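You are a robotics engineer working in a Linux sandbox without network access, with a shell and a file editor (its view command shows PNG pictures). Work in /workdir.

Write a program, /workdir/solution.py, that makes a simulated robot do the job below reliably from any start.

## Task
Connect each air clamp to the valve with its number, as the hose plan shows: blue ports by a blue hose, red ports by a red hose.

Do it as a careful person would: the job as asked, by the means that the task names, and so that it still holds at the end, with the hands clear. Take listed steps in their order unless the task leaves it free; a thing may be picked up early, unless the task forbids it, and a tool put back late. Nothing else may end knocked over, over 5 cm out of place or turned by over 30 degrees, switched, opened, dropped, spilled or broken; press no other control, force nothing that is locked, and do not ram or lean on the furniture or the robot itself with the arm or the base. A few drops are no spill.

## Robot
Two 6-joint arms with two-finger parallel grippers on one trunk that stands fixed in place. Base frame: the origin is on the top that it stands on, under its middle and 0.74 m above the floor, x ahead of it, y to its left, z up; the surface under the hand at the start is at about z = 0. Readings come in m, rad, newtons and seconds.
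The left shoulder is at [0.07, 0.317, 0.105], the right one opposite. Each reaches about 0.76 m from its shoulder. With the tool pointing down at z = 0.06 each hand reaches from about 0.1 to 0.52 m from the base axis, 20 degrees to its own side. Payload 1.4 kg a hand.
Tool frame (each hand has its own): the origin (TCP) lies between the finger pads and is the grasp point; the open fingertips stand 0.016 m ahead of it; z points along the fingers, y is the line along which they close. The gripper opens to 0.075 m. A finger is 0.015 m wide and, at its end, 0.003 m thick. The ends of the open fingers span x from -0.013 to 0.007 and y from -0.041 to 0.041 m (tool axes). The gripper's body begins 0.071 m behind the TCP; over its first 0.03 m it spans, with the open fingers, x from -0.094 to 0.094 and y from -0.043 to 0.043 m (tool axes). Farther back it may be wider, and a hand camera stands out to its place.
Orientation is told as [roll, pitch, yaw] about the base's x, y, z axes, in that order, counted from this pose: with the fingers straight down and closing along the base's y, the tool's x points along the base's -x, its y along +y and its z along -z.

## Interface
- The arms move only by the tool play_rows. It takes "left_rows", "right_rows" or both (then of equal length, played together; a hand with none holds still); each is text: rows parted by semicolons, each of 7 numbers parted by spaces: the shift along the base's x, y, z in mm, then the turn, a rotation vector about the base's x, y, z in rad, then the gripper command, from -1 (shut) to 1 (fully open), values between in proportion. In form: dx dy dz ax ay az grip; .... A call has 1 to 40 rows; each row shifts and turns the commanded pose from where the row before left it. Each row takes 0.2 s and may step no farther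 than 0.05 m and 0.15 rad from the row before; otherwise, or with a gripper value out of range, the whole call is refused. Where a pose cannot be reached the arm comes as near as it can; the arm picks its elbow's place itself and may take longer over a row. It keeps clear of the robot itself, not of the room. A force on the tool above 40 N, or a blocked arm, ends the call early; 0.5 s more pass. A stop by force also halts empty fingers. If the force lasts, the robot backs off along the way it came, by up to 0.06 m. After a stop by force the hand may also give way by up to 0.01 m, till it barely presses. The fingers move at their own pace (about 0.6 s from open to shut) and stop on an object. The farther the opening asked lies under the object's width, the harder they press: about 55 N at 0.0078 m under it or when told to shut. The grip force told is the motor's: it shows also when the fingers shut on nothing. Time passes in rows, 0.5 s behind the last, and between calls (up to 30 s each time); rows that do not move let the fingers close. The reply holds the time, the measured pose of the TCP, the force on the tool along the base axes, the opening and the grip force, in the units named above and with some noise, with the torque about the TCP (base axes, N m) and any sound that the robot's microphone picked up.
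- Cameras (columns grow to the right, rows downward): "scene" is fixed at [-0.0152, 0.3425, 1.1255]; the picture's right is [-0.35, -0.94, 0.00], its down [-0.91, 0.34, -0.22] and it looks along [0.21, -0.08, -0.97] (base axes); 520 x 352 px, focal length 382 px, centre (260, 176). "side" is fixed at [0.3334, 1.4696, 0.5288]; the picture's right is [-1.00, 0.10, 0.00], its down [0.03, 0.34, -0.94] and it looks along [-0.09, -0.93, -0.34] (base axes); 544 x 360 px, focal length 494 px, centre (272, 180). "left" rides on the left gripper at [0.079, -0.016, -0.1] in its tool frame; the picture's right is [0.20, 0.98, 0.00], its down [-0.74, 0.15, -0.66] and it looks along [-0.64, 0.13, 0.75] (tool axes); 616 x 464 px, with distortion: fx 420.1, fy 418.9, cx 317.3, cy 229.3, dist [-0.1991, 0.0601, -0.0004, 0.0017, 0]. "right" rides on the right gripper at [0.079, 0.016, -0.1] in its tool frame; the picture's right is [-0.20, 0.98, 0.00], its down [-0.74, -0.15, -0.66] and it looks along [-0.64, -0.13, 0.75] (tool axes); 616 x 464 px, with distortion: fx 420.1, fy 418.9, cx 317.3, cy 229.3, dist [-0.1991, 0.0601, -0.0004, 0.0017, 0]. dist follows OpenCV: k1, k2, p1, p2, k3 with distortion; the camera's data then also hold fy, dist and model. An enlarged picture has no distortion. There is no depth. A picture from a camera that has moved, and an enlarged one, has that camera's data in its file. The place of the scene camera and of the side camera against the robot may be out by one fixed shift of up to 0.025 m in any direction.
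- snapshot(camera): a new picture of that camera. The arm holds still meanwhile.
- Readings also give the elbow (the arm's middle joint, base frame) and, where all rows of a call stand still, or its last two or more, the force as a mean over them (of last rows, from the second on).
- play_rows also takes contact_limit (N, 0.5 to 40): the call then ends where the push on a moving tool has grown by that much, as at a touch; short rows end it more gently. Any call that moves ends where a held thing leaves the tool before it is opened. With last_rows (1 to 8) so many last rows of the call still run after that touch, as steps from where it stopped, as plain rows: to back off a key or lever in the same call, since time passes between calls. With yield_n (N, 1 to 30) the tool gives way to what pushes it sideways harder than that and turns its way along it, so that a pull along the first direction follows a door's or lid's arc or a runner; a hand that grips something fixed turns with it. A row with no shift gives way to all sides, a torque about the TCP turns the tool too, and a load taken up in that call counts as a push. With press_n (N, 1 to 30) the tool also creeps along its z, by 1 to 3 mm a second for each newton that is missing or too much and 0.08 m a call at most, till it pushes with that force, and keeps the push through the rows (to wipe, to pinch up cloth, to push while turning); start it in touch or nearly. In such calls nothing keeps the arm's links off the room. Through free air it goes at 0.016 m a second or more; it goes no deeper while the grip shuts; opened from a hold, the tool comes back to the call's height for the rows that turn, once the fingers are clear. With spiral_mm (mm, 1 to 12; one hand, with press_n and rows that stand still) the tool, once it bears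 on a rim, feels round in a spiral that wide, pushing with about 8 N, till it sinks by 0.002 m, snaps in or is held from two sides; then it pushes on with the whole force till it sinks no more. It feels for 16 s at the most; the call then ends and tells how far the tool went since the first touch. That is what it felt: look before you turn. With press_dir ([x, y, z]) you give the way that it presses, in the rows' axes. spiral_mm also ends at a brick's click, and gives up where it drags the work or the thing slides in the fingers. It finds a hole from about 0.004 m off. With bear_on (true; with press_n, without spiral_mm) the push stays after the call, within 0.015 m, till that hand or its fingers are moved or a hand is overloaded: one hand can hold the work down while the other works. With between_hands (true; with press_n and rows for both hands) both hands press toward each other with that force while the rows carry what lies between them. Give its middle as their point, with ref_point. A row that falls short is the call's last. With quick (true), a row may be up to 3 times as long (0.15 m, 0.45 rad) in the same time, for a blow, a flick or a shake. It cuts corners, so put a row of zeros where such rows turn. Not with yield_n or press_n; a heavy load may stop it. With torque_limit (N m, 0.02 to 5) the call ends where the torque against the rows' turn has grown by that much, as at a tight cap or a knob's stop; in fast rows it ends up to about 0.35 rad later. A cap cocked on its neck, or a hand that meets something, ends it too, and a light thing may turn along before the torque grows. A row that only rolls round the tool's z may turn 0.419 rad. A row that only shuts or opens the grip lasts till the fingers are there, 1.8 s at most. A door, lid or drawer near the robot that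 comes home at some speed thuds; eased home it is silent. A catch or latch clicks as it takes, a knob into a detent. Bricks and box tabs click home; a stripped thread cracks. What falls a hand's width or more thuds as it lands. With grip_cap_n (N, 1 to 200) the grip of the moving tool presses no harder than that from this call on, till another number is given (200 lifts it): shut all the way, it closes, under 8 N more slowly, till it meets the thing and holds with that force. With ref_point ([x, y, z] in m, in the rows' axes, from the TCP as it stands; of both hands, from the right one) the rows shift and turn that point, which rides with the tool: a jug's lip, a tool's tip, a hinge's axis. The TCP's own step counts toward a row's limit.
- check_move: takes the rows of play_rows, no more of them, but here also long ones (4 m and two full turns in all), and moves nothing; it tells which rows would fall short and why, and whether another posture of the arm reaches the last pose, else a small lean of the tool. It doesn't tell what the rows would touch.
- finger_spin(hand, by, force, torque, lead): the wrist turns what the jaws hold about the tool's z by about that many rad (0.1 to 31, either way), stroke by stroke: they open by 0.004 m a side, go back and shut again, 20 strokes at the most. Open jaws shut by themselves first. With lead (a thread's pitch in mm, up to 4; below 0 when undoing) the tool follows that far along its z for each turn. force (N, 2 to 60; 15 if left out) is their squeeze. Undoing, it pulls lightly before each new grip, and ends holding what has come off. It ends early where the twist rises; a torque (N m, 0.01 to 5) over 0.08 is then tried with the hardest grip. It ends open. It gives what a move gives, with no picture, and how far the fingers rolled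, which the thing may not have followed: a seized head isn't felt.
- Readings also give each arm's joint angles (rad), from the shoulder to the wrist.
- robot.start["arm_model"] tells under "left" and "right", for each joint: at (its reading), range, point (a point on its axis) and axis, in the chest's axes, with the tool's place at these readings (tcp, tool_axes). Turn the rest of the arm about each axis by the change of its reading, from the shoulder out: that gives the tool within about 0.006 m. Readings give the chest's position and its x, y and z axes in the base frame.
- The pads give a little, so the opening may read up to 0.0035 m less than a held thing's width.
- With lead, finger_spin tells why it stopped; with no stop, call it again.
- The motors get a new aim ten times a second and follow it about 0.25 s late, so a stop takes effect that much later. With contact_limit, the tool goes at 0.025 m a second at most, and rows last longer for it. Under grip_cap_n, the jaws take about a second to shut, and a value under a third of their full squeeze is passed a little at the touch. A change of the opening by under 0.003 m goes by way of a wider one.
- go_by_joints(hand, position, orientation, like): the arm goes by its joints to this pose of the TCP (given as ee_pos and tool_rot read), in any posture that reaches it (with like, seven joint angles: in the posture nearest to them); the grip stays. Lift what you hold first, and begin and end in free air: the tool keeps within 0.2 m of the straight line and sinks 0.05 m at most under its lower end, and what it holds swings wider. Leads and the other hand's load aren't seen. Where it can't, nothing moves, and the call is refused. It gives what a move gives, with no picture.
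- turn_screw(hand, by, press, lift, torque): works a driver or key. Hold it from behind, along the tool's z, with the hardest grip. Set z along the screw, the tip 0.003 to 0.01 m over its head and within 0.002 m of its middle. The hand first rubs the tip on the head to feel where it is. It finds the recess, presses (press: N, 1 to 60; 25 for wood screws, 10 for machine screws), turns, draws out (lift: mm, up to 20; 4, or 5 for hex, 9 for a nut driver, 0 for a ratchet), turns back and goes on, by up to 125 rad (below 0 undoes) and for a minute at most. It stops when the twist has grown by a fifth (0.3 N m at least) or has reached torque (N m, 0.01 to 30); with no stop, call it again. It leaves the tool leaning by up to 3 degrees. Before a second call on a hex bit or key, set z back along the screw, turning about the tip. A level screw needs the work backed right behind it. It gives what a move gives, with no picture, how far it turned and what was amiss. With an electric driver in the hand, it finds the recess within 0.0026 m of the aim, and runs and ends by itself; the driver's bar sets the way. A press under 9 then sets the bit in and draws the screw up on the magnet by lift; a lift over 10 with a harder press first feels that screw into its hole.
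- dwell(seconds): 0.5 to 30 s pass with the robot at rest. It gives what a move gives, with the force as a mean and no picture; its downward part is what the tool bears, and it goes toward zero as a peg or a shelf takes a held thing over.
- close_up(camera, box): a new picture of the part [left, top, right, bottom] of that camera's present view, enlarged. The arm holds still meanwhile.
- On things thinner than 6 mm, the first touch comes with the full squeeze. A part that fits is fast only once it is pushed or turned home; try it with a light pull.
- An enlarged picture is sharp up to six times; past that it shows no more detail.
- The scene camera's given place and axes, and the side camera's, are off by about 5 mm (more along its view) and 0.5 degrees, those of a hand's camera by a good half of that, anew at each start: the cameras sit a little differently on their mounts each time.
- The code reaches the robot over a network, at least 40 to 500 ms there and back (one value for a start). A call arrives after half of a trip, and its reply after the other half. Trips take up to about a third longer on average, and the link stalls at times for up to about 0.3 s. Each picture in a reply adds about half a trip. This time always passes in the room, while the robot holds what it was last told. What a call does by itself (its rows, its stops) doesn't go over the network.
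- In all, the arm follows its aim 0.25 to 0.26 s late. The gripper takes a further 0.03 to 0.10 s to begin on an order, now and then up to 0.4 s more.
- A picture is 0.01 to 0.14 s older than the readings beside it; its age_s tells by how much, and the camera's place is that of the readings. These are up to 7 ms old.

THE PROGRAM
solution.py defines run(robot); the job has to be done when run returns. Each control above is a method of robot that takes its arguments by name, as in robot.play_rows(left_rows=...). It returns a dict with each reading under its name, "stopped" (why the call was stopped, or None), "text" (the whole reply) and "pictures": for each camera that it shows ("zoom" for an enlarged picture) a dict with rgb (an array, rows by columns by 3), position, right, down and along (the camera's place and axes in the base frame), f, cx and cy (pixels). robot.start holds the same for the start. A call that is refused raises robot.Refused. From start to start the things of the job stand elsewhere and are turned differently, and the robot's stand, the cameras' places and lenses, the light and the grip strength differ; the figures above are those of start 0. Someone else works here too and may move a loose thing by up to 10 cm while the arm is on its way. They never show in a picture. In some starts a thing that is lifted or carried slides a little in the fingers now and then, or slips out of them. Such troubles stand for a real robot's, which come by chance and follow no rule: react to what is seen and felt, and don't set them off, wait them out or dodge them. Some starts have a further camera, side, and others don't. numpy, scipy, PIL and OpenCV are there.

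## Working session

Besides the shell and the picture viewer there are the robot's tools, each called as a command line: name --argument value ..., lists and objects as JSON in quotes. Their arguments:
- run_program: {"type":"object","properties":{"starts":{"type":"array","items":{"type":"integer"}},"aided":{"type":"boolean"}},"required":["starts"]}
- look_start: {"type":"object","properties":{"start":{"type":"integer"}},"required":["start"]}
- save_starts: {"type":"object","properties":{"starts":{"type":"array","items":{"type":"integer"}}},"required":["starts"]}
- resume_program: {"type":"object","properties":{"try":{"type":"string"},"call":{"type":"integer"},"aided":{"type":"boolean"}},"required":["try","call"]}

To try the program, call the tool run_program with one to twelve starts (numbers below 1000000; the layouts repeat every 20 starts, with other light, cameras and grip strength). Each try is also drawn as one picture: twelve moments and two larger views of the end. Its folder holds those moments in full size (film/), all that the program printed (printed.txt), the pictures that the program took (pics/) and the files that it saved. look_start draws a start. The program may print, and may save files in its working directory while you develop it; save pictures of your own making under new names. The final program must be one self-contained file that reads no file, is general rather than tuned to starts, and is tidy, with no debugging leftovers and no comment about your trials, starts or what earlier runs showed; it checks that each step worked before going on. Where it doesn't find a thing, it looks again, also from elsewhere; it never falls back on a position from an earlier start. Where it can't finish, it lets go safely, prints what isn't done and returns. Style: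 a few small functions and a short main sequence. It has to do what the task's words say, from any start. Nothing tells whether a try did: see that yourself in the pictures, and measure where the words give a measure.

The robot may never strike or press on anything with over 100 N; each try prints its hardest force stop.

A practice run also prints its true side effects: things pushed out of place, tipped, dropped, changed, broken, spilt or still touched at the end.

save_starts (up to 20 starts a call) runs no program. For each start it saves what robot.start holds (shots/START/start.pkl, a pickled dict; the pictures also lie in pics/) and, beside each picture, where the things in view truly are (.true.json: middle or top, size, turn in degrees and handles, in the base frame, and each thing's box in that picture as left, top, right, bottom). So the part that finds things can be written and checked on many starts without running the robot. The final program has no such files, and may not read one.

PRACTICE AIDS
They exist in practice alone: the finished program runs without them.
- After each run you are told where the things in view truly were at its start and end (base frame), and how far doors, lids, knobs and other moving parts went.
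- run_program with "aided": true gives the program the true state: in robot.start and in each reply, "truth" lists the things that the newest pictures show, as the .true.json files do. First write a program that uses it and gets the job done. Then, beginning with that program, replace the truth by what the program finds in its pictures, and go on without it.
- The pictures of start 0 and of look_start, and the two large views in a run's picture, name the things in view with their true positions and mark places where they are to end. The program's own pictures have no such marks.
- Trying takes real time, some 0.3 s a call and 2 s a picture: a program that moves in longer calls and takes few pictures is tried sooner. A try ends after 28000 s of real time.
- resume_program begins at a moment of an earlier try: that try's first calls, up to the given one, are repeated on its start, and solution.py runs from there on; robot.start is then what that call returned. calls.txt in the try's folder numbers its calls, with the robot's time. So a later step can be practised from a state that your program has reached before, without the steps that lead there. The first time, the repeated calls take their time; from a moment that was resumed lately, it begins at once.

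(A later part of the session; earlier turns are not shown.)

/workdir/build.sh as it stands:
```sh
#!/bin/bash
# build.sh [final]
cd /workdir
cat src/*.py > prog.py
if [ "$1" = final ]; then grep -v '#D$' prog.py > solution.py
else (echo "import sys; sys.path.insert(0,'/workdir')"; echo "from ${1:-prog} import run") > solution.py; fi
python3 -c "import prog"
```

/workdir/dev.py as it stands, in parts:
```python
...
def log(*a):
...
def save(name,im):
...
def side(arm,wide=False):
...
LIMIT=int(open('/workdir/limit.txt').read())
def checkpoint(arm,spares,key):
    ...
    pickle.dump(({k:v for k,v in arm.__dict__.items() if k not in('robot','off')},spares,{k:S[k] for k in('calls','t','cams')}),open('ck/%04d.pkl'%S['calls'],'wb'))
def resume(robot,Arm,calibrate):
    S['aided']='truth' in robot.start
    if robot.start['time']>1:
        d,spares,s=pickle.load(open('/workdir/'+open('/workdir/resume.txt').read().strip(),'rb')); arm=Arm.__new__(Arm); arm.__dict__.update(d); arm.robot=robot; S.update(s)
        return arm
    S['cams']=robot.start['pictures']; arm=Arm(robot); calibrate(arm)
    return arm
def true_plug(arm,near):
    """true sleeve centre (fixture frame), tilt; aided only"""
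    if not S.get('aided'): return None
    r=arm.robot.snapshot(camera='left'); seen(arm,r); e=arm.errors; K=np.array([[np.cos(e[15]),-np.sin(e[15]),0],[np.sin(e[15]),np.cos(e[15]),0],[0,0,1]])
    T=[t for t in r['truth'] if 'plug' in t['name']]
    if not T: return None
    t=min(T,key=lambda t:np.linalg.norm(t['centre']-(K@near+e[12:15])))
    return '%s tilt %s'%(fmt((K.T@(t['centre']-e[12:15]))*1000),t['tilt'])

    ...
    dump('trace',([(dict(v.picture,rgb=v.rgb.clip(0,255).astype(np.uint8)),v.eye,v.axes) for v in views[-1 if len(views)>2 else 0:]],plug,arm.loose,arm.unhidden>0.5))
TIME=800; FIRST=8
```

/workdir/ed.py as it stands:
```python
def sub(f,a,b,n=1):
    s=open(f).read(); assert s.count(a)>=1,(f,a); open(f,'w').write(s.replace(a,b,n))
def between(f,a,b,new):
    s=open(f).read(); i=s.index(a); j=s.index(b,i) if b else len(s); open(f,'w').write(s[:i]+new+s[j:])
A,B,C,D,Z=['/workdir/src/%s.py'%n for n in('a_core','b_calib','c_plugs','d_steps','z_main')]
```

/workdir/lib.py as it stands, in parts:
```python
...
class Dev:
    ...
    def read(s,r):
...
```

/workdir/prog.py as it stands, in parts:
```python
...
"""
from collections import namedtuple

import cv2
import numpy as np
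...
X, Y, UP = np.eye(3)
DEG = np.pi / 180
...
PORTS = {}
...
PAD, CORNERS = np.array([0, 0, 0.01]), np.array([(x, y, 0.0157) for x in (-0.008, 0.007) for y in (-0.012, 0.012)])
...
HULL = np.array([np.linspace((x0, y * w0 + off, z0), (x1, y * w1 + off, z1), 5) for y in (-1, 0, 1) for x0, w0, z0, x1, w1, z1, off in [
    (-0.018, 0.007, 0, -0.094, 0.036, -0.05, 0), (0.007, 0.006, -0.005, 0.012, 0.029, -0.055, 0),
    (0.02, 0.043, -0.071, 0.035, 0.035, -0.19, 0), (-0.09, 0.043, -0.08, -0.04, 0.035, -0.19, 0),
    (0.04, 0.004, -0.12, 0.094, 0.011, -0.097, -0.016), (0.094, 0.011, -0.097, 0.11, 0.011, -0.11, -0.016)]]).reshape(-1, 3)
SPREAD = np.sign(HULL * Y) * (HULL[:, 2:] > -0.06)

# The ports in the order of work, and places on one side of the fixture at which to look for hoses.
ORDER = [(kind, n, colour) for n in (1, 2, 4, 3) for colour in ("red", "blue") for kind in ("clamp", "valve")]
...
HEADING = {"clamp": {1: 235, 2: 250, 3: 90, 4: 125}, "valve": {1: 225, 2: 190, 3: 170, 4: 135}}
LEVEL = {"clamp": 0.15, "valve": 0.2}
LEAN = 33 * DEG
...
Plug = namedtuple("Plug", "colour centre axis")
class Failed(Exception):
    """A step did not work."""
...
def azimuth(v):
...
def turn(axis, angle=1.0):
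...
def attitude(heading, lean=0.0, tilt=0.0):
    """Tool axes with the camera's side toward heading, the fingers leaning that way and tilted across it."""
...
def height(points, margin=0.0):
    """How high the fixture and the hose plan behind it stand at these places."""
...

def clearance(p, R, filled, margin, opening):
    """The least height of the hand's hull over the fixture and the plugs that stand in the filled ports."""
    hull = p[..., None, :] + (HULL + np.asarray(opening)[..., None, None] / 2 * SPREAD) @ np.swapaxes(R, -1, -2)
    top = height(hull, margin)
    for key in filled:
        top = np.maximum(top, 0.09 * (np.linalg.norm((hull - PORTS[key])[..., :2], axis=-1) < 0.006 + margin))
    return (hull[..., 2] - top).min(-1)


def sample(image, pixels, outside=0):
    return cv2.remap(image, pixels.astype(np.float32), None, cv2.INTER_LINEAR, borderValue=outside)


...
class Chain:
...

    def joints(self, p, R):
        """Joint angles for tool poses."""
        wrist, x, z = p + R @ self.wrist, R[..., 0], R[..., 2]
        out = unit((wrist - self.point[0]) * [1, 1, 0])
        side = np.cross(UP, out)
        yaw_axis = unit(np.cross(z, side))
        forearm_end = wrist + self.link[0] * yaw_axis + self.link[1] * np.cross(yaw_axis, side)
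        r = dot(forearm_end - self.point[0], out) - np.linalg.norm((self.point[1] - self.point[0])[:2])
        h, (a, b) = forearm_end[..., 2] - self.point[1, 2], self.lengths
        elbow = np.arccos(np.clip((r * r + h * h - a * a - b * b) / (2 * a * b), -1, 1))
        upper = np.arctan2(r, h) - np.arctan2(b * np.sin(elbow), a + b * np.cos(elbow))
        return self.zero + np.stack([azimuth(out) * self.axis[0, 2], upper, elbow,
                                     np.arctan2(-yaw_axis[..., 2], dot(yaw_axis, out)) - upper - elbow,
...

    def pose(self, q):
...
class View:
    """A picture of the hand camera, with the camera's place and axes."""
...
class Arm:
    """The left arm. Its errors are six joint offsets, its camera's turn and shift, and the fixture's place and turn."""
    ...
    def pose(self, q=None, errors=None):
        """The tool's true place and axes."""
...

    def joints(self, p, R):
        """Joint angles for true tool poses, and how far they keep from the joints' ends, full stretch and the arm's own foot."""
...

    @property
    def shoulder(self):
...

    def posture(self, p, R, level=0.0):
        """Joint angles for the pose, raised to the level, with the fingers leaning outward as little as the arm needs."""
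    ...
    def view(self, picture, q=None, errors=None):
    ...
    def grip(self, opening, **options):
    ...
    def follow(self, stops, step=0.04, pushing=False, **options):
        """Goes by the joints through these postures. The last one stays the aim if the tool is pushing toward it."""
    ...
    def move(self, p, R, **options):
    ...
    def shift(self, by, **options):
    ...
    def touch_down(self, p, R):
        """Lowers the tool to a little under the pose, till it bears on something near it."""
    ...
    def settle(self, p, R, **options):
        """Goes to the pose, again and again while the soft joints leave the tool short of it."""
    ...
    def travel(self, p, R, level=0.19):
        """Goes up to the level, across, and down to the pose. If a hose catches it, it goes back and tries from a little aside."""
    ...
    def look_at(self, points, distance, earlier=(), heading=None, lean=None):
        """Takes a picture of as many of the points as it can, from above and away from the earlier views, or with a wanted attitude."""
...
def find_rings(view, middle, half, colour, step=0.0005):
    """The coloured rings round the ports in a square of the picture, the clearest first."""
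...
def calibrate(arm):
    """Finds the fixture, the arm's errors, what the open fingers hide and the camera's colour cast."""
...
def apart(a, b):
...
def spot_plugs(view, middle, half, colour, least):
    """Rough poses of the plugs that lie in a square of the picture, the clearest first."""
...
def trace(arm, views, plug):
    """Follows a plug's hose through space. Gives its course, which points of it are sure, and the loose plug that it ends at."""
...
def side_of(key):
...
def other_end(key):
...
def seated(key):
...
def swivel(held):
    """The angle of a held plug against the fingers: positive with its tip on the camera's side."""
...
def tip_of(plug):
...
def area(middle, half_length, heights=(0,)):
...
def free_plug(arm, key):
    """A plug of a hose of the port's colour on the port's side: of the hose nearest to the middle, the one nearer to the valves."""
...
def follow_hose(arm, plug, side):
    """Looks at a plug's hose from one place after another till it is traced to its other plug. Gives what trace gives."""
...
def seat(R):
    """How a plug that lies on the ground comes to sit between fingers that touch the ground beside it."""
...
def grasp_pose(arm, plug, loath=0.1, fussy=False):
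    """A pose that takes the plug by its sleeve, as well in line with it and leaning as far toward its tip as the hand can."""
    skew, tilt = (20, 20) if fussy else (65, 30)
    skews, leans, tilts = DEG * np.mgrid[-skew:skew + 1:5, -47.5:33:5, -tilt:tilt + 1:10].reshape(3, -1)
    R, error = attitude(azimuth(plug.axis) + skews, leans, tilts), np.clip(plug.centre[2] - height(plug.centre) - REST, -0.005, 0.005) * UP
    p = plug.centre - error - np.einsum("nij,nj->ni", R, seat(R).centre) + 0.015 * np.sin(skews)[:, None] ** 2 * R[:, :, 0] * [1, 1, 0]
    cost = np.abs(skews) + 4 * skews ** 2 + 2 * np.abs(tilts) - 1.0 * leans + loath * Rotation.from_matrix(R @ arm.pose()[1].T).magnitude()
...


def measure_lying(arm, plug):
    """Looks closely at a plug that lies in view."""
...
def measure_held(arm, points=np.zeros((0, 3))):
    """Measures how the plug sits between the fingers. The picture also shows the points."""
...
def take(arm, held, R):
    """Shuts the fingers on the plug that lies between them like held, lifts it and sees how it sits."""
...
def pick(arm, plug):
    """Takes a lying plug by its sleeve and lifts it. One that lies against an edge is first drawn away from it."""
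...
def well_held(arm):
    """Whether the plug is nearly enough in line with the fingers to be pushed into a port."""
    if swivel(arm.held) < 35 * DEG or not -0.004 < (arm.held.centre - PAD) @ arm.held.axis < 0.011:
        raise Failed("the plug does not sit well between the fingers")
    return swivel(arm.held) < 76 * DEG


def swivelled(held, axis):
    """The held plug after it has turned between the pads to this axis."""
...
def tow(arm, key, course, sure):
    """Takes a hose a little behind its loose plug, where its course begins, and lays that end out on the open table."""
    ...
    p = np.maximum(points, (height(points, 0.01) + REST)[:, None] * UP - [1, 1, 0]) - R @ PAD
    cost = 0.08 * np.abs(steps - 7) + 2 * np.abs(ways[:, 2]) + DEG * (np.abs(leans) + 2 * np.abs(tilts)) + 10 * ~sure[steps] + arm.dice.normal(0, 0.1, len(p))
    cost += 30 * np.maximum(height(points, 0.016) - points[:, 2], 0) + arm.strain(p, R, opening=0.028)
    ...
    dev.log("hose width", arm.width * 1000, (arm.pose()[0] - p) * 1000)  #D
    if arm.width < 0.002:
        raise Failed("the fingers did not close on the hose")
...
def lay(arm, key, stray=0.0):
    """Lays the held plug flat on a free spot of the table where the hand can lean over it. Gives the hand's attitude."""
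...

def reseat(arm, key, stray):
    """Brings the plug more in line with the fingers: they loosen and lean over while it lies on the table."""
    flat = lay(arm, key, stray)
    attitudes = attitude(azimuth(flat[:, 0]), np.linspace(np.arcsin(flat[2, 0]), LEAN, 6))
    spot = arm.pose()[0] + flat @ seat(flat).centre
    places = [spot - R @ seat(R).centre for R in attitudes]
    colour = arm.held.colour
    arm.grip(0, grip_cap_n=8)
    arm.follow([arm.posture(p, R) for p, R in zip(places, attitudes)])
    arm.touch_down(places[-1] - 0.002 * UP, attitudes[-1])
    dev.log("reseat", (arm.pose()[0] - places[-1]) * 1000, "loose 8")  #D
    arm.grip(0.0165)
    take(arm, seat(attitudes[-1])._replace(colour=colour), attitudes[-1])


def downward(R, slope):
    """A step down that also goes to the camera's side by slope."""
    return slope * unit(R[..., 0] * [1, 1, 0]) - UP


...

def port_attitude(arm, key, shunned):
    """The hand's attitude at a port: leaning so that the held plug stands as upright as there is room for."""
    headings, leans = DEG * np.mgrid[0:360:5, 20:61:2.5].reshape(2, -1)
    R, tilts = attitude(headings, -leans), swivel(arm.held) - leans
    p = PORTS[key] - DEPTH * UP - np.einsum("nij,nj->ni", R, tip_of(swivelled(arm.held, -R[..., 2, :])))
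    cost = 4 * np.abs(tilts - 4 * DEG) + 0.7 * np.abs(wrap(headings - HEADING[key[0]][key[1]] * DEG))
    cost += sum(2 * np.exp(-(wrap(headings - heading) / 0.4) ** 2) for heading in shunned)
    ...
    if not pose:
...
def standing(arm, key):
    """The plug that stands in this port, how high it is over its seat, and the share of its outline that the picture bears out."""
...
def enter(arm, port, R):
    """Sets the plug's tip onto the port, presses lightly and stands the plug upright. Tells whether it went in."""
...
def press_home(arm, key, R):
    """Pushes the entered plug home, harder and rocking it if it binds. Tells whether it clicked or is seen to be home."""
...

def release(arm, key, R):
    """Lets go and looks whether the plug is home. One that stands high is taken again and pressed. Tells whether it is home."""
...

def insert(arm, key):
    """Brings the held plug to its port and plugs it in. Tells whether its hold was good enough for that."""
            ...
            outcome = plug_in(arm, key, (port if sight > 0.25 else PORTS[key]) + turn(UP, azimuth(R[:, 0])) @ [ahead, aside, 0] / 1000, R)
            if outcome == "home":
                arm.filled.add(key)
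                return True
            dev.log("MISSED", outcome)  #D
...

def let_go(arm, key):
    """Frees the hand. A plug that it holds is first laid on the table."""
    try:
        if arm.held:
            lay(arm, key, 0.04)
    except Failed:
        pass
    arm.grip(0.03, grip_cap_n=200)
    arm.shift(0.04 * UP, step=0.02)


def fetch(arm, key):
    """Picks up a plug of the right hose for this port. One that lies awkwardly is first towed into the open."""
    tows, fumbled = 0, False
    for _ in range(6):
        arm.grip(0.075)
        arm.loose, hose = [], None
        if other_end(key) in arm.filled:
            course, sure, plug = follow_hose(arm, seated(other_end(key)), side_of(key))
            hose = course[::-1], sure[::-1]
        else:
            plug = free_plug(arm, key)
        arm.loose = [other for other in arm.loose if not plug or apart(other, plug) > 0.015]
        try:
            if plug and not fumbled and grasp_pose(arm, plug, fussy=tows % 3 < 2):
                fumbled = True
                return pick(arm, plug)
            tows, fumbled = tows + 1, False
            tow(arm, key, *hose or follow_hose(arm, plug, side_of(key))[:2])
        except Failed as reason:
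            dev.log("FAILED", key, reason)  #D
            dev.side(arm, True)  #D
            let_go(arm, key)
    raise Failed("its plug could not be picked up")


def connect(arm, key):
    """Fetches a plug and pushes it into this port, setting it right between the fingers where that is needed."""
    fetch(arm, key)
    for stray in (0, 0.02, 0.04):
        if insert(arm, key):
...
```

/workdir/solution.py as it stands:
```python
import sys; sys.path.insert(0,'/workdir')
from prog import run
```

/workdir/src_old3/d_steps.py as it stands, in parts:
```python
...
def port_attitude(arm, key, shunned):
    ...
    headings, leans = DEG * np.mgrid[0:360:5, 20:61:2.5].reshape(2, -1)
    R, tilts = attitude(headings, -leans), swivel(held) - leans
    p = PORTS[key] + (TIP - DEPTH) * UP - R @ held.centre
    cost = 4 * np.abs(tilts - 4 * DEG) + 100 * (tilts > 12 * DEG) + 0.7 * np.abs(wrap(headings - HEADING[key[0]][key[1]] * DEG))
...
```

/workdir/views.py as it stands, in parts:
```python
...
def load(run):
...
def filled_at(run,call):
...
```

```bash
cd /workdir; awk '$1>=303 && $1<=311' runs/039_start200/log.txt | cut -c1-200; awk '$1>=256 && $1<=266' runs/039_start209/log.txt | cut -c1-200; ls runs/039_start200/dbg | awk -F_ '$1>=293 && $1<=313' | tr '\n' ' ';  ls runs/039_start209/dbg | awk -F_ '$1>=249 && $1<=268' | tr '\n' ' '; python3 mont.py tmp/m.png 4 0.75 runs/039_start200/dbg/{0293_fit,0303_fit,0311_*,0312_*}.jpg runs/039_start209/dbg/{0249_fit,0256_fit,0266_*,0267_*}.jpg runs/039_start200/dbg/{0033_fit,0151_fit}.jpg runs/039_start202/dbg/0178_fit.jpg runs/039_start208/dbg/0224_fit.jpg
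```

```text
 303  561.3 held [ 3.7  0.  14.3] phi 108 was 108 support 0.70 
 304  565.8    . 8 p [ 101.9 -228.2   46.8] h50 b-17 F [0.0, 0.2, 0.7] M [0.0, 0.01, -0.02] w12.4 g55   
 305  568.0    . 1 p [ 100.  -229.8   23.7] h50 b-17 F [-0.2, 1.1, 1.3] M [-0.01, 0.0, 0.03] w12.4 g55 {'contact_limit': 6} stopped in row 1 (left hand): the force on the tool changed by as much as wa
 305  568.0 set down [ 100.4 -229.4   25.2] h50 [-0.4  -0.35 -1.51]
 306  569.4    . 1 p [ 100.8 -228.8   23.8] h50 b-17 F [-3.0, 1.3, -0.9] M [0.01, 0.0, -0.01] w13.1 g9 {'grip_cap_n': 8}  
 307  572.5    . 11 p [  92.8 -238.7   26.2] h50 b32 F [-0.8, 0.3, 1.9] M [-0.08, 0.07, 0.0] w13.1 g9   
 308  573.9    . 1 p [  93.8 -236.3   24.3] h50 b34 F [-0.6, 1.9, -0.6] M [-0.02, -0.02, 0.06] w13.2 g10 {'contact_limit': 6} stopped in row 1 (left hand): the force on the tool changed by as much as 
 308  573.9 reseat [-0.13  0.8   0.11] loose 8
 309  575.4    . 1 p [  93.6 -237.9   24.3] h50 b33 F [-2.5, 2.2, 0.5] M [-0.03, -0.03, 0.02] w17.2 g0   
 310  576.6    . 1 p [  92.8 -237.    24. ] h50 b33 F [-1.7, 2.1, 0.2] M [0.05, -0.02, 0.01] w0.0 g43 {'grip_cap_n': 200}  
 310  576.6 FAILED ('clamp', 3, 'red') the fingers did not close on the plug
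 256  418.4 held [ 2.7 -0.1 13.5] phi 109 was 108 support 0.41 
 257  422.9    . 10 p [  97.9 -228.2   44.2] h50 b-17 F [1.4, -0.4, 0.3] M [0.05, 0.01, 0.04] w12.2 g56   
 258  424.7    . 1 p [  99.9 -228.8   26.1] h50 b-17 F [-3.7, 1.2, -0.2] M [0.05, -0.02, -0.03] w12.2 g56 {'contact_limit': 6} stopped in row 1 (left hand): the force on the tool changed by as much as
 259  425.9    . 1 p [ 100.2 -229.7   26.4] h50 b-17 F [-2.9, 2.4, -0.5] M [0.02, 0.0, -0.02] w12.2 g57 {'contact_limit': 9} stopped in row 1 (left hand): the force on the tool changed by as much as w
 260  427.1    . 1 p [ 100.7 -229.7   25.2] h50 b-17 F [-2.3, 1.3, 0.4] M [0.02, -0.01, 0.05] w12.2 g56 {'contact_limit': 12} stopped in row 1 (left hand): the force on the tool changed by as much as 
 260  427.1 set down [ 101.  -229.    24.2] h50 [-0.29 -0.75  1.03]
 261  427.9    . 1 p [ 100.9 -229.7   25.2] h50 b-18 F [2.4, -1.3, 4.0] M [0.05, -0.03, 0.0] w12.9 g9 {'grip_cap_n': 8}  
 262  430.8    . 11 p [  94.8 -237.4   27.5] h50 b33 F [-4.2, 2.5, 3.5] M [-0.1, 0.08, 0.0] w13.0 g10   
 263  431.8    . 1 p [  95.1 -235.9   27.4] h50 b34 F [-0.4, -0.3, -0.3] M [0.0, -0.01, -0.01] w13.0 g10 {'contact_limit': 6} stopped in row 1 (left hand): the force on the tool changed by as much as 
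 263  431.8 reseat [0.51 1.07 1.76] loose 8
 264  433.2    . 1 p [  95.3 -236.6   29. ] h50 b33 F [-3.2, 3.1, 0.9] M [-0.04, -0.05, -0.01] w15.4 g0   
 265  434.3    . 1 p [  95.8 -235.7   31. ] h50 b34 F [0.6, -2.0, 2.5] M [-0.01, 0.01, 0.02] w0.0 g43 {'grip_cap_n': 200}  
 265  434.3 FAILED ('clamp', 3, 'red') the fingers did not close on the plug
0293_fit.jpg 0293_lying.pkl 0303_fit.jpg 0303_held.pkl 0311_sideW.jpg 0312_sceneW.jpg 0249_fit.jpg 0249_lying.pkl 0256_fit.jpg 0256_held.pkl 0266_sideW.jpg 0267_sceneW.jpg 
```

View /workdir/tmp/m.png

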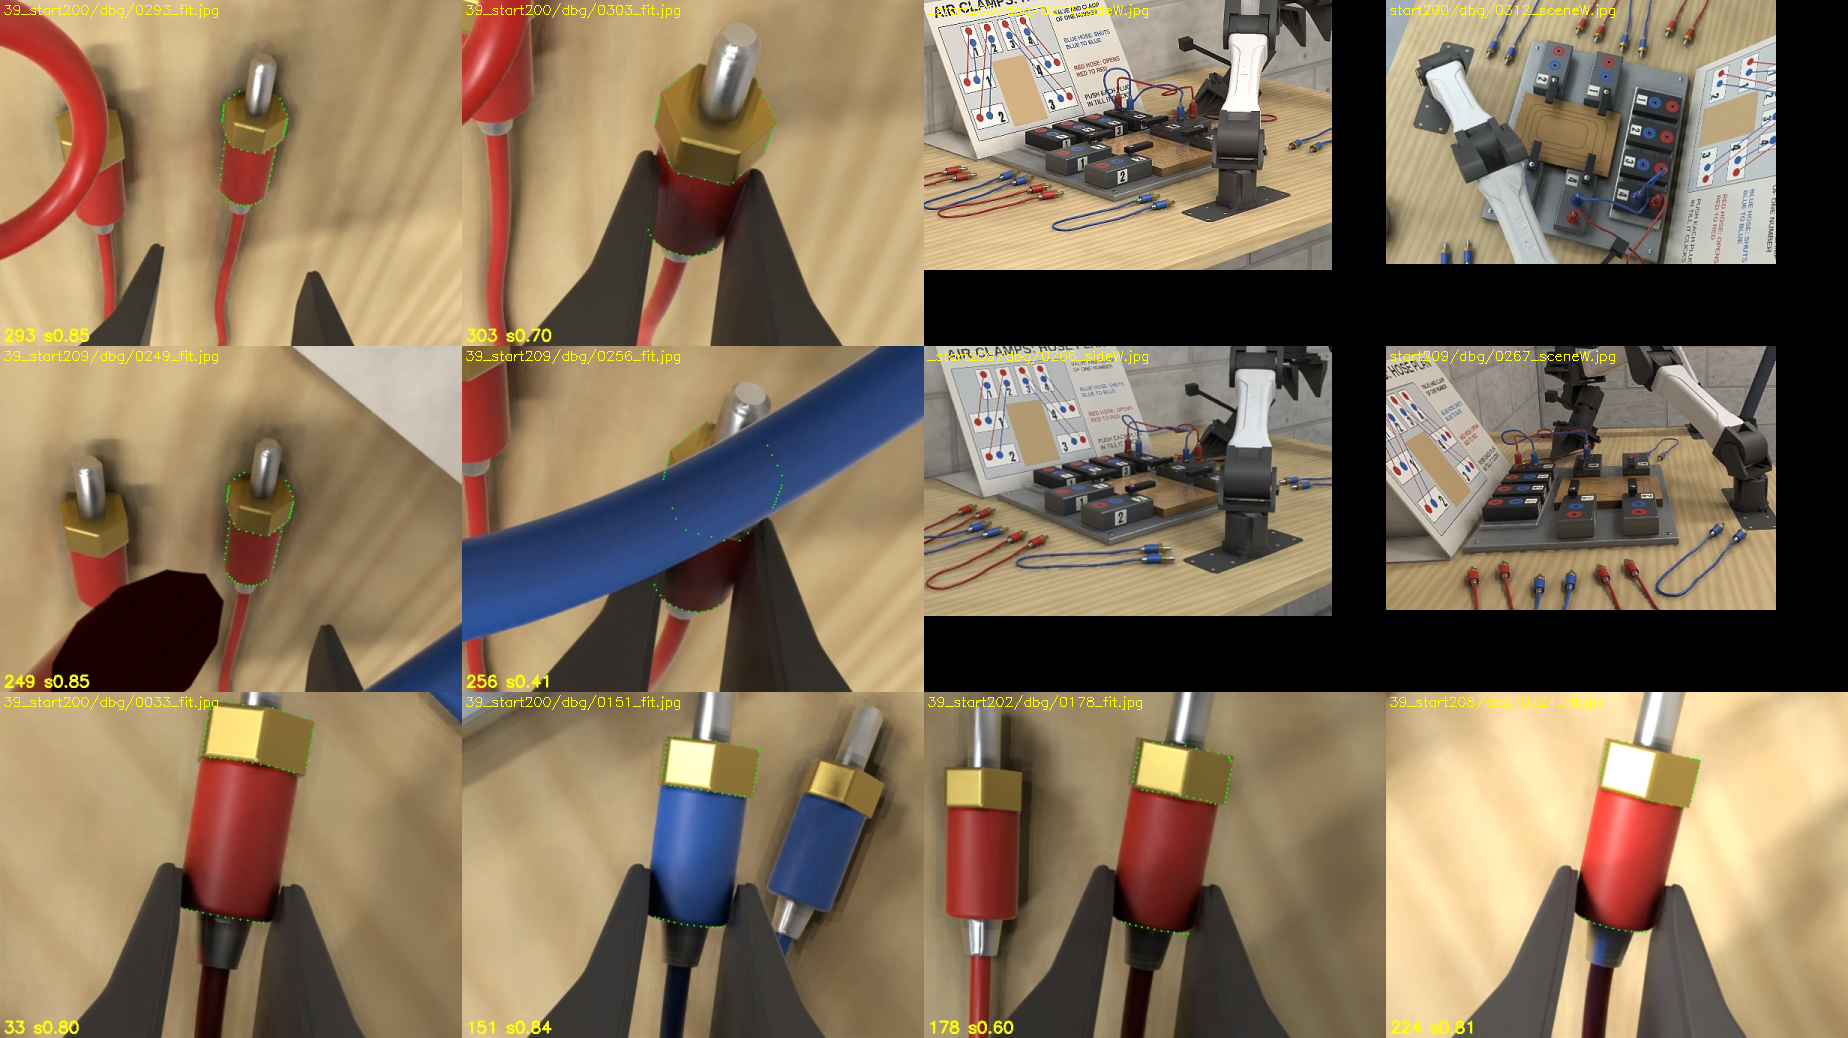

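```bash
cd /workdir; python3 - <<'E'
import glob,re,numpy as np,collections
rows=[];fails=collections.Counter()
for run in sorted(glob.glob('runs/03[3-9]*')):
    try: L=open(run+'/log.txt').read().split('\n')
    except: continue
    snap=False
    for l in L:
        w=l.split()
        if len(w)<3: continue
        if w[2]=='before': snap=False
        if 'snap' in l: snap=True
        if w[2]=='standing':
            v=[float(x) for x in re.findall(r'\[([^\]]*)\]',l)[0].split()]; rows.append((run[5:],w[0],''.join(w[3:6]),v[2],float(w[-1]),snap))
        if w[2]=='FAILED': fails[run[5:8],l.split(')')[1].strip()]+=1
print(len(rows))
g=np.array([r[3] for r in rows]); s=np.array([r[4] for r in rows])
print(np.percentile(g,[1,5,25,50,75,95,99]),np.percentile(s,[1,5,25,50,75,95,99]))
for r in rows:
    if r[3]>1.3 or r[4]<0.4 or not r[5]: print(r)
for k,v in sorted(fails.items()):
    if k[0]>='036': print(k,v)
E
```

```text
281
[-0.966 -0.65  -0.24   0.03   0.29   0.67   1.054] [ 0.388  0.45   0.58   1.     2.    90.    90.   ]
('034_start103', '644', "('clamp',4,'blue')", 0.75, 2.0, False)
('034_start108', '520', "('clamp',4,'blue')", 0.52, 2.0, False)
('034_start109', '50', "('clamp',1,'red')", 0.46, 2.0, False)
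('037_start109', '132', "('valve',4,'red')", 2.31, 90.0, False)
('037_start111', '167', "('clamp',4,'blue')", -0.17, 0.0, True)
('038_start201', '212', "('clamp',2,'red')", -0.52, 0.39, True)
('038_start204', '146', "('valve',1,'blue')", -4.02, 0.06, False)
('038_start205', '351', "('valve',2,'blue')", 3.11, 0.63, True)
('038_start205', '560', "('clamp',3,'red')", 1.31, 0.79, True)
('039_start208', '403', "('valve',3,'blue')", -0.69, 0.38, True)
('036', 'its plug was not found') 1
('036', 'the fingers did not close on the plug') 7
('036', 'the hand met something') 1
('036', 'the plug is not seen between the fingers') 2
('036', 'the plug is not where it was') 2
('036', 'the plug is out of reach') 1
('036', 'the plug slipped out of the fingers') 6
('037', 'its plug does not sit well between the fingers') 12
('037', 'the plug did not click in') 1
('038', 'a finger could not get down beside the plug') 6
('038', 'its plug does not sit well between the fingers') 3
('038', 'its plug was not found') 8
('038', 'the arm was stopped on its way') 4
('038', 'the fingers did not close on the plug') 42
('038', 'the plug does not sit well between the fingers') 4
('038', 'the plug fell out of its port') 1
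('038', 'the plug is not seen between the fingers') 3
('038', 'the plug is out of reach') 14
('038', 'the plug slipped out of the fingers') 3
('039', 'a finger could not get down beside the plug') 5
('039', 'its plug could not be picked up') 1
('039', 'the arm was stopped on its way') 3
('039', 'the fingers did not close on the hose') 2
('039', 'the fingers did not close on the plug') 3
('039', 'the plug does not sit well between the fingers') 5
('039', 'the plug is not where it was') 1
```

```bash
cd /workdir; cat > t35.py <<'E'
import glob,re,sys,numpy as np
import prog as P
rows=[]
for pat in sys.argv[1:]:
  for run in sorted(glob.glob('runs/%s*'%pat)):
    L=[l for l in open(run+'/log.txt') if l.split()[2]!='.']
    for i,l in enumerate(L):
        w=l.split()
        if w[2]=='=====': key=''.join(re.findall(r"'(\w)\w+', (\d), '(\w)",l)[0])
        if w[2]=='lying': c,a=[np.array([float(x) for x in s.split()]) for s in re.findall(r'\[([^\]]*)\]',l)[:2]]
        if w[2]=='touch':
            sk,le,ti=[float(w[k]) for k in(-5,-3,-1)]
            nxt=[m for m in L[i+1:i+5] if m.split()[2] in('held','FAILED')][0]
            ok=' held ' in nxt
            d=min([r for r in range(0,60,2) if P.height(c/1000,r/1000)>P.height(c/1000)] or [60])
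            rows.append((run[5:8]+run[-3:],w[0],key,int(c[0]),int(c[1]),int(c[2]),int(np.degrees(P.azimuth(a))),sk,le,ti,d,ok,' '.join(nxt.split()[3:9]) if ok else nxt.split(')')[1].strip()[-25:],'raked' in L[i+1]))
for name,f in (('straight open',lambda r:r[7]<=20 and r[10]>22),('straight edge',lambda r:r[7]<=20 and r[10]<=22),('skew open',lambda r:r[7]>20 and r[10]>22),('skew edge',lambda r:r[7]>20 and r[10]<=22)):
    S=[r for r in rows if f(r)]; print(name,sum(r[11] for r in S),'/',len(S))
    for r in S:
        if name=='skew open' or (not r[11] and name!='skew edge'): print('  ',*r)
E
python3 t35.py 038 039
```

```text
straight open 140 / 147
   038206 318 c2r 159 240 7 -73 15.0 33.0 0.0 26 False  get down beside the plug False
   038206 333 c2r 159 238 7 -71 10.0 33.0 0.0 24 False  get down beside the plug False
   039202 264 c3b -197 -184 10 55 0.0 32.0 0.0 48 False  get down beside the plug False
   039202 290 c3b -197 -184 10 55 0.0 33.0 0.0 48 False  get down beside the plug False
   039202 317 c3b -197 -184 10 55 0.0 33.0 0.0 48 False  get down beside the plug False
   039202 348 c3b -197 -184 11 55 0.0 32.0 0.0 48 False  get down beside the plug False
   039209 281 c3r 105 -221 6 74 0.0 -2.0 0.0 32 False  get down beside the plug False
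straight edge 21 / 39
   038200 261 v2r -61 206 7 -21 5.0 33.0 0.0 18 False did not close on the plug False
   038201 228 v2r -45 199 7 5 18.0 15.0 30.0 10 False did not close on the plug True
   038201 245 v2r -45 199 6 5 18.0 15.0 30.0 10 False did not close on the plug True
   038201 261 v2r -45 199 6 5 18.0 15.0 30.0 10 False did not close on the plug True
   038201 278 v2r -45 199 6 5 18.0 15.0 30.0 10 False did not close on the plug True
   038201 294 v2r -45 199 7 5 18.0 15.0 30.0 10 False did not close on the plug True
   038202 545 v3r -20 -199 7 0 9.0 15.0 -30.0 10 False did not close on the plug True
   038202 563 v3r -21 -199 7 0 9.0 15.0 -30.0 10 False did not close on the plug True
   038202 581 v3r -21 -198 7 0 9.0 15.0 -30.0 10 False did not close on the plug True
   038202 600 v3r -21 -199 7 0 9.0 15.0 -30.0 10 False did not close on the plug True
   038202 620 v3r -19 -198 9 -1 11.0 19.0 -30.0 10 False did not close on the plug True
   038205 653 c3b -169 -193 8 125 0.0 27.0 0.0 20 False  get down beside the plug False
   038206 166 c1b -73 202 5 -6 9.0 26.0 20.0 14 False did not close on the plug True
   038206 186 c1b -58 203 7 -9 4.0 26.0 20.0 14 False did not close on the plug True
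   038206 348 c2r 160 236 6 -71 10.0 33.0 0.0 22 False  get down beside the plug False
   038206 363 c2r 160 235 6 -71 10.0 33.0 0.0 22 False  get down beside the plug False
   038208 384 v4r -66 -206 7 153 5.0 17.0 0.0 18 False  get down beside the plug False
   039200 221 v4b 6 -197 7 -6 19.0 21.0 -20.0 8 False did not close on the plug True
skew open 4 / 10
   038206 465 v2r 108 217 11 15 48.0 33.0 0.0 28 False did not close on the plug False
   038206 612 v2b 79 153 22 -8 32.0 7.0 20.0 34 False did not close on the plug False
   038206 637 v2b 91 145 15 -10 28.0 16.0 20.0 26 False did not close on the plug False
   038206 657 v2b 92 146 17 -9 21.0 15.0 30.0 28 False did not close on the plug False
   038206 681 v2b 90 145 15 -10 29.0 16.0 20.0 26 False did not close on the plug False
   038206 700 v2b 92 146 18 -10 21.0 15.0 30.0 28 False did not close on the plug False
   038206 724 v2b 90 145 15 -10 29.0 16.0 20.0 26 True [-1.1 0.1 14.6] phi 96 was False
   038207 479 v4b 38 -226 8 -13 30.0 33.0 0.0 38 True [ 2.4 0.8 12.9] phi 69 False
   039208 181 v4b 1 -241 9 -40 55.0 33.0 0.0 52 True [ 7.3 -0. 16.6] phi 72 False
   039209 188 v4b -99 -297 12 -66 42.0 16.0 20.0 60 True [ 8.2 0.5 17.6] phi 79 False
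skew edge 4 / 14
```

```bash
cd /workdir; cat > t36.py <<'E'
import time,pickle,glob,numpy as np,sys
import prog as P, dev, views
dev.log=lambda *a:None
run='runs/039_start209'
arm,pics=views.load(run); arm.filled=views.filled_at(run,400)
def T(name,f,n=2):
    t=time.process_time()
    for _ in range(n): r=f()
    print(name,'%.2f'%((time.process_time()-t)/n)); return r
plug=P.Plug('red',np.array([0.05,-0.26,0.0075]),np.array([0,1.,0]))
T('grasp',lambda:P.grasp_pose(arm,plug)); T('graspf',lambda:P.grasp_pose(arm,plug,fussy=True))
arm.travel=lambda *a,**k:None; arm.look=lambda *a:None; arm.touch_down=lambda *a:None
T('look_at',lambda:arm.look_at(P.area(plug.centre,0.14,(0.01,0.1)),0.36))
arm.held=P.Plug('red',np.array([0.003,0,0.012]),np.array([np.sin(1),0,np.cos(1)]))
T('lay',lambda:P.lay(arm,('clamp',3,'red'))); T('port',lambda:P.port_attitude(arm,('clamp',3,'red'),[]))
T('posture',lambda:arm.posture(*arm.pose()),20)
V=[views.view(arm,pics[c]) for c in (333,335,337) if c in pics]; print(len(V),sorted(c for c in pics if 330<c<366))
T('spot',lambda:P.spot_plugs(V[0],plug.centre*[1,1,0],0.25,'red',0.63))
arm.loose=[]; dev.traced=lambda *a:None
T('trace',lambda:P.trace(arm,V,P.seated(('clamp',3,'red'))))
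pic,eye,axes,pl,_,_=pickle.load(open(run+'/dbg/0094_lying.pkl','rb')); v=P.View(pic,eye,axes); arm.look=lambda *a:v; dev.dump=lambda *a:None
T('lying',lambda:P.measure_lying(arm,pl))
T('rings',lambda:P.find_rings(V[0],P.PORTS['clamp',3,'red'],0.01,'red'))
E
python3 t36.py; grep -c . runs/039_start209/calls.txt; awk '{print $3}' runs/039_start209/calls.txt | sort | uniq -c | sort -rn | head -5; head -3 runs/039_start209/calls.txt | cut -c1-200
```

```text
grasp 0.55
graspf 0.12
look_at 0.63
lay 1.40
448
    448 s
1 3.6 s play_rows
2 3.8 s snapshot
3 8.3 s play_rowsTraceback (most recent call last):
  File "/workdir/t36.py", line 15, in <module>
    T('lay',lambda:P.lay(arm,('clamp',3,'red'))); T('port',lambda:P.port_attitude(arm,('clamp',3,'red'),[]))
                                                  ~^^^^^^^^^^^^^^^^^^^^^^^^^^^^^^^^^^^^^^^^^^^^^^^^^^^^^^^^^
  File "/workdir/t36.py", line 8, in T
    for _ in range(n): r=f()
                         ~^^
  File "/workdir/t36.py", line 15, in <lambda>
    T('lay',lambda:P.lay(arm,('clamp',3,'red'))); T('port',lambda:P.port_attitude(arm,('clamp',3,'red'),[]))
                                                                  ~~~~~~~~~~~~~~~^^^^^^^^^^^^^^^^^^^^^^^^^^
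  File "/workdir/prog.py", line 906, in port_attitude
    raise Failed("the port is out of reach")
prog.Failed: the port is out of reach
```

```bash
cd /workdir; rm -rf src_old6; cp -r src src_old6; python3 - <<'E'
from ed import *
sub(A,"from collections import namedtuple\n","from collections import namedtuple\nfrom functools import lru_cache\n")
between(A,"def clearance(","def sample(",'''@lru_cache(maxsize=2)
def relief(filled, margin):
    """A map of those heights and of the plugs that stand in the filled ports, in millimetre cells."""
    places = np.mgrid[-0.25:0.4:0.001, -0.25:0.25:0.001].transpose(1, 2, 0)
    plugs = [0.09 * (np.linalg.norm(places - PORTS[key][:2], axis=-1) < 0.006 + margin) for key in filled]
    return np.max([height(places, margin), *plugs], 0).T.astype(np.float32)


def clearance(p, R, filled, margin, opening):
    """The least height of the hand's hull over the fixture and its plugs."""
    hull = p[:, None] + (HULL + np.asarray(opening)[..., None, None] / 2 * SPREAD) @ R.transpose(0, 2, 1)
    return (hull[..., 2] - sample(relief(frozenset(filled), margin), np.round(1000 * hull[..., :2] + 250))).min(-1)


''')
between(A,"    def joints(self, p, R):\n        \"\"\"Joint angles for true","    @property",'''    def joints(self, p, R):
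        """Joint angles for true tool poses, and how far they keep from the joints' ends, full stretch, the arm's foot and the mast."""
        T, (low, high) = turn(UP, self.errors[15]), self.chain.range.T
        p, R = p @ T.T + self.errors[12:15], T @ R
        q = self.chain.joints(p, R) - self.errors[:6]
        aloof = [2 * (np.linalg.norm((part - post)[..., :2], axis=-1) - 0.105) for part in (p + R @ self.mount[0], p + R @ self.chain.wrist)
                 for post in (self.chain.point[0], (MAST[0] + MAST[1] * part[..., 2:]) * X)]
        return q, np.min([(q - low).min(-1), (high - q).min(-1), 0.5 * (q[..., 2] - 0.45), *aloof], 0)

''')
sub(A,"# The ports in the order of work","# The robot's mast, in the base frame: the x of its foot, and how that changes with height.\nMAST = 0.035, -0.33\n\n# The ports in the order of work")
sub(D,"skew, tilt = (20, 20) if fussy else (65, 30)","skew, tilt = (20, 10) if fussy else (65, 30)")
sub(D,"0.015 * np.sin(skews)","0.02 * np.sin(skews)")
sub(D,"cost = 0.08 * np.abs(steps - 7) + 2 * np.abs(ways[:, 2])","cost = 0.1 * np.abs(steps - 7) + np.abs(ways[:, 2])")
sub(D,"if arm.width < 0.002:","if arm.width < 0.001:")
between(D,"def reseat(","def downward(",'''def reseat(arm, key, stray):
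    """Brings the plug more in line with the fingers: they loosen and lean over while it lies on the table, and take it anew."""
    flat = lay(arm, key, stray)
    attitudes = attitude(azimuth(flat[:, 0]), np.linspace(np.arcsin(flat[2, 0]), LEAN, 6))
    spot, R = arm.pose()[0] + flat @ seat(flat).centre, attitudes[-1]
    held = seat(R)._replace(colour=key[2])
    arm.grip(0, grip_cap_n=8)
    arm.follow([arm.posture(spot - A @ seat(A).centre, A) for A in attitudes])
    arm.touch_down(spot - R @ held.centre - 0.002 * UP, R)
    arm.grip(0.0175)
    plug = measure_lying(arm, Plug(key[2], arm.pose()[0] + R @ (held.centre + 0.003 * held.axis), R @ held.axis))
    p = plug.centre - R @ held.centre
    dev.log("reseat", (p - arm.pose()[0]) @ attitude(azimuth(R[:, 0])) * [1000, 1000, -1000])  #D
    arm.move(p + 0.003 * UP, R, step=0.004)
    arm.touch_down(p - 0.002 * UP, R)
    take(arm, held, R)


''')
sub(D,'''def port_attitude(arm, key, shunned):''','''def port_attitude(arm, key, held, shunned):''')
sub(D,"swivel(arm.held) - leans\n","swivel(held) - leans\n")
sub(D,"tip_of(swivelled(arm.held, -R[..., 2, :])))\n    cost = 4","tip_of(swivelled(held, -R[..., 2, :])))\n    cost = 4")
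sub(D,"port_attitude(arm, key, shunned)\n        p =","port_attitude(arm, key, arm.held, shunned)\n        p =")
between(D,"def release(","def insert(",'''def back_off(arm, R):
    arm.grip(0.026, grip_cap_n=200)
    arm.shift(-0.05 * R[:, 2], step=0.02)


def confirm(arm, key, R):
    """Looks from just behind it whether a plug is home, and tells. One that stands high is taken again and pressed."""
    for _ in range(3):
        plug, gap, support = standing(arm, key)
        if gap < 0.0013 and support > 0.4 or "snap" in arm.heard and support < 0.5:
            return True
        if support < 0.3:
            break
        held = Plug(key[2], PAD - 0.005 * R[2] + 0.002 * np.cross(Y, R[2]), -R[2])
        arm.settle(plug.centre - R @ held.centre, R, contact_limit=15)
        arm.grip(0)
        arm.held = held
        measure_held(arm)
        if not press_home(arm, key, R):
            break
        back_off(arm, R)
    return False


def recheck(arm, key):
    """Sees to a plug that a failed try may have left in the port. Tells whether one is home there."""
    usual = Plug(key[2], PAD, turn(Y, 50 * DEG) @ UP)
    R = port_attitude(arm, key, usual, [HEADING[key[0]][key[1]] * DEG + arm.dice.normal(0, 0.3)])
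    arm.opening = 0.026
    arm.travel(seated(key).centre - R @ (PAD + 0.055 * UP), R, level=LEVEL[key[0]])
    arm.heard -= {"snap"}
    return confirm(arm, key, R)


def plug_in(arm, key, port, R):
    """Pushes the held plug into the port seen at this place and lets go. Tells how far it got."""
    try:
        if not enter(arm, port, R):
            return "missed"
        if not press_home(arm, key, R):
            return "stuck"
    except Failed:
        if arm.held:
            raise
    back_off(arm, R)
    return "home" if confirm(arm, key, R) else "stuck"


''')
sub(D,'''            if outcome == "home":
                arm.filled.add(key)
                return True''','''            if outcome == "home":
                return True''')
sub(D,'''    if swivel(arm.held) < 35 * DEG or not -0.004 < (arm.held.centre - PAD) @ arm.held.axis < 0.011:
        raise Failed("the plug does not sit well between the fingers")
    return swivel(arm.held) < 76 * DEG''','''    return 35 * DEG < swivel(arm.held) < 76 * DEG and -0.004 < (arm.held.centre - PAD) @ arm.held.axis < 0.011''')
open(Z,'w').write('''

def let_go(arm, key):
    """Frees the hand. A plug that it holds is first laid on the table."""
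    try:
        if arm.held:
            lay(arm, key, 0.04)
    except Failed:
        pass
    arm.grip(0.03, grip_cap_n=200)
    arm.shift(0.04 * UP, step=0.02)


def fetch(arm, key):
    """Picks up a plug of the right hose for this port. One that lies awkwardly is first towed into the open."""
    tows, fumbled = 0, False
    for _ in range(6):
        arm.grip(0.075)
        arm.loose, hose = [], None
        if other_end(key) in arm.filled:
            course, sure, plug = follow_hose(arm, seated(other_end(key)), side_of(key))
            hose = course[::-1], sure[::-1]
        else:
            plug = free_plug(arm, key)
        arm.loose = [other for other in arm.loose if not plug or apart(other, plug) > 0.015]
        try:
            if plug and not fumbled and grasp_pose(arm, plug, fussy=tows % 3 < 2 and height(plug.centre, 0.025) > 0):
                fumbled = True
                return pick(arm, plug)
            tows, fumbled = tows + 1, False
            tow(arm, key, *hose or follow_hose(arm, plug, side_of(key))[:2])
        except Failed as reason:
            dev.log("FAILED", key, reason)  #D
            dev.side(arm, True)  #D
            let_go(arm, key)
    raise Failed("its plug could not be picked up")


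def connect(arm, key):
    """Fetches a plug and pushes it into this port, setting it right between the fingers where that is needed."""
    if not arm.held:
        fetch(arm, key)
    for stray in (0, 0.02, 0.04):
        if insert(arm, key):
            return
        reseat(arm, key, stray)
    if not insert(arm, key):
        raise Failed("its plug does not sit well between the fingers")


def inspect(arm):
    """Looks over all the ports from above for any that has lost its plug. Tells whether all are filled."""
    arm.grip(0.075)
    views = []
    for group in ("clamp", (1, 2)), ("valve", (1, 2, 3, 4)), ("clamp", (3, 4)):
        for _ in range(2):
            views.append(arm.look_at(np.array([port for (kind, n, _), port in PORTS.items() if kind == group[0] and n in group[1]]), 0.3, views))
            dev.save("top", views[-1].rgb)  #D
            arm.filled -= {key for key in arm.filled if any(score > 0.72 for _, score in find_rings(views[-1], PORTS[key], 0.008, key[2]))}
    arm.heard -= {"pop"}
    dev.log("inspected", len(arm.filled))  #D
    return len(arm.filled) == len(PORTS)


def fill_ports(arm):
    """Fills the ports one after another, those of a half-connected hose first, and tries again where it fails."""
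    failed = set()
    for _ in range(45):
        key = min(ORDER, key=lambda key: (key in arm.filled, other_end(key) not in arm.filled))
        key = dev.subset(arm, ORDER, key, other_end)  #D
        if key is None: return  #D
        try:
            if key not in arm.filled and "pop" not in arm.heard:
                dev.checkpoint(arm, None, key)  #D
                if not (key in failed and recheck(arm, key)):
                    connect(arm, key)
                arm.filled.add(key)
            elif inspect(arm):
                return
        except (Failed, arm.robot.Refused) as reason:
            print(f"{key[0]} {key[1]}, {key[2]} port: {reason}")
            dev.log("FAILED", key, reason)  #D
            dev.side(arm, True)  #D
            failed.add(key)
            let_go(arm, key)


def run(robot):
    if robot.start["time"] > 1: return fill_ports(dev.resume(robot, Arm))  #D
    dev.S["cams"] = robot.start["pictures"]  #D
    arm = Arm(robot)
    try:
        calibrate(arm)
        fill_ports(arm)
    except (Failed, robot.Refused) as reason:
        print("Gave up:", reason)
    arm.grip(0.075)
    arm.shift(0.05 * UP)
    missing = [f"{kind} {n} {colour}" for kind, n, colour in ORDER if (kind, n, colour) not in arm.filled]
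    print("Not connected: " + ", ".join(missing) if missing else "All eight hoses are connected.")
    dev.side(arm, True)  #D
''')
between('dev.py',"def resume(","def true_plug(",'''def resume(robot,Arm):
    d,spares,s=pickle.load(open('/workdir/'+open('/workdir/resume.txt').read().strip(),'rb')); arm=Arm.__new__(Arm); arm.__dict__.update(d); arm.robot=robot; S.update(s)
    return arm
def subset(arm,ORDER,key,other_end):
    if S['t']>TIME: return None
    if (FIRST,LIMIT)==(0,16): return key
    m=[k for k in ORDER[FIRST:LIMIT] if k not in arm.filled]
    return min(m,key=lambda k:other_end(k) not in arm.filled,default=None)
''')
sub('dev.py','TIME=800; FIRST=8','TIME=2000; FIRST=0')
E
./build.sh; sed -i "s/P.port_attitude(arm,('clamp',3,'red'),\[\])/P.port_attitude(arm,('valve',3,'blue'),arm.held,[])/" t36.py; python3 t36.py
```

```text
grasp 0.22
graspf 0.02
look_at 0.13
lay 0.19
port 0.03
posture 0.00
3 [333, 335, 337, 339, 350, 354]
spot 0.22
trace 0.86
lying 0.55
rings 0.01
```

```bash
cd /workdir; sed -i 's/TIME=2000; FIRST=0/TIME=330; FIRST=8/' dev.py; echo 13 > limit.txt; ./build.sh
```

```text
(no output)
```

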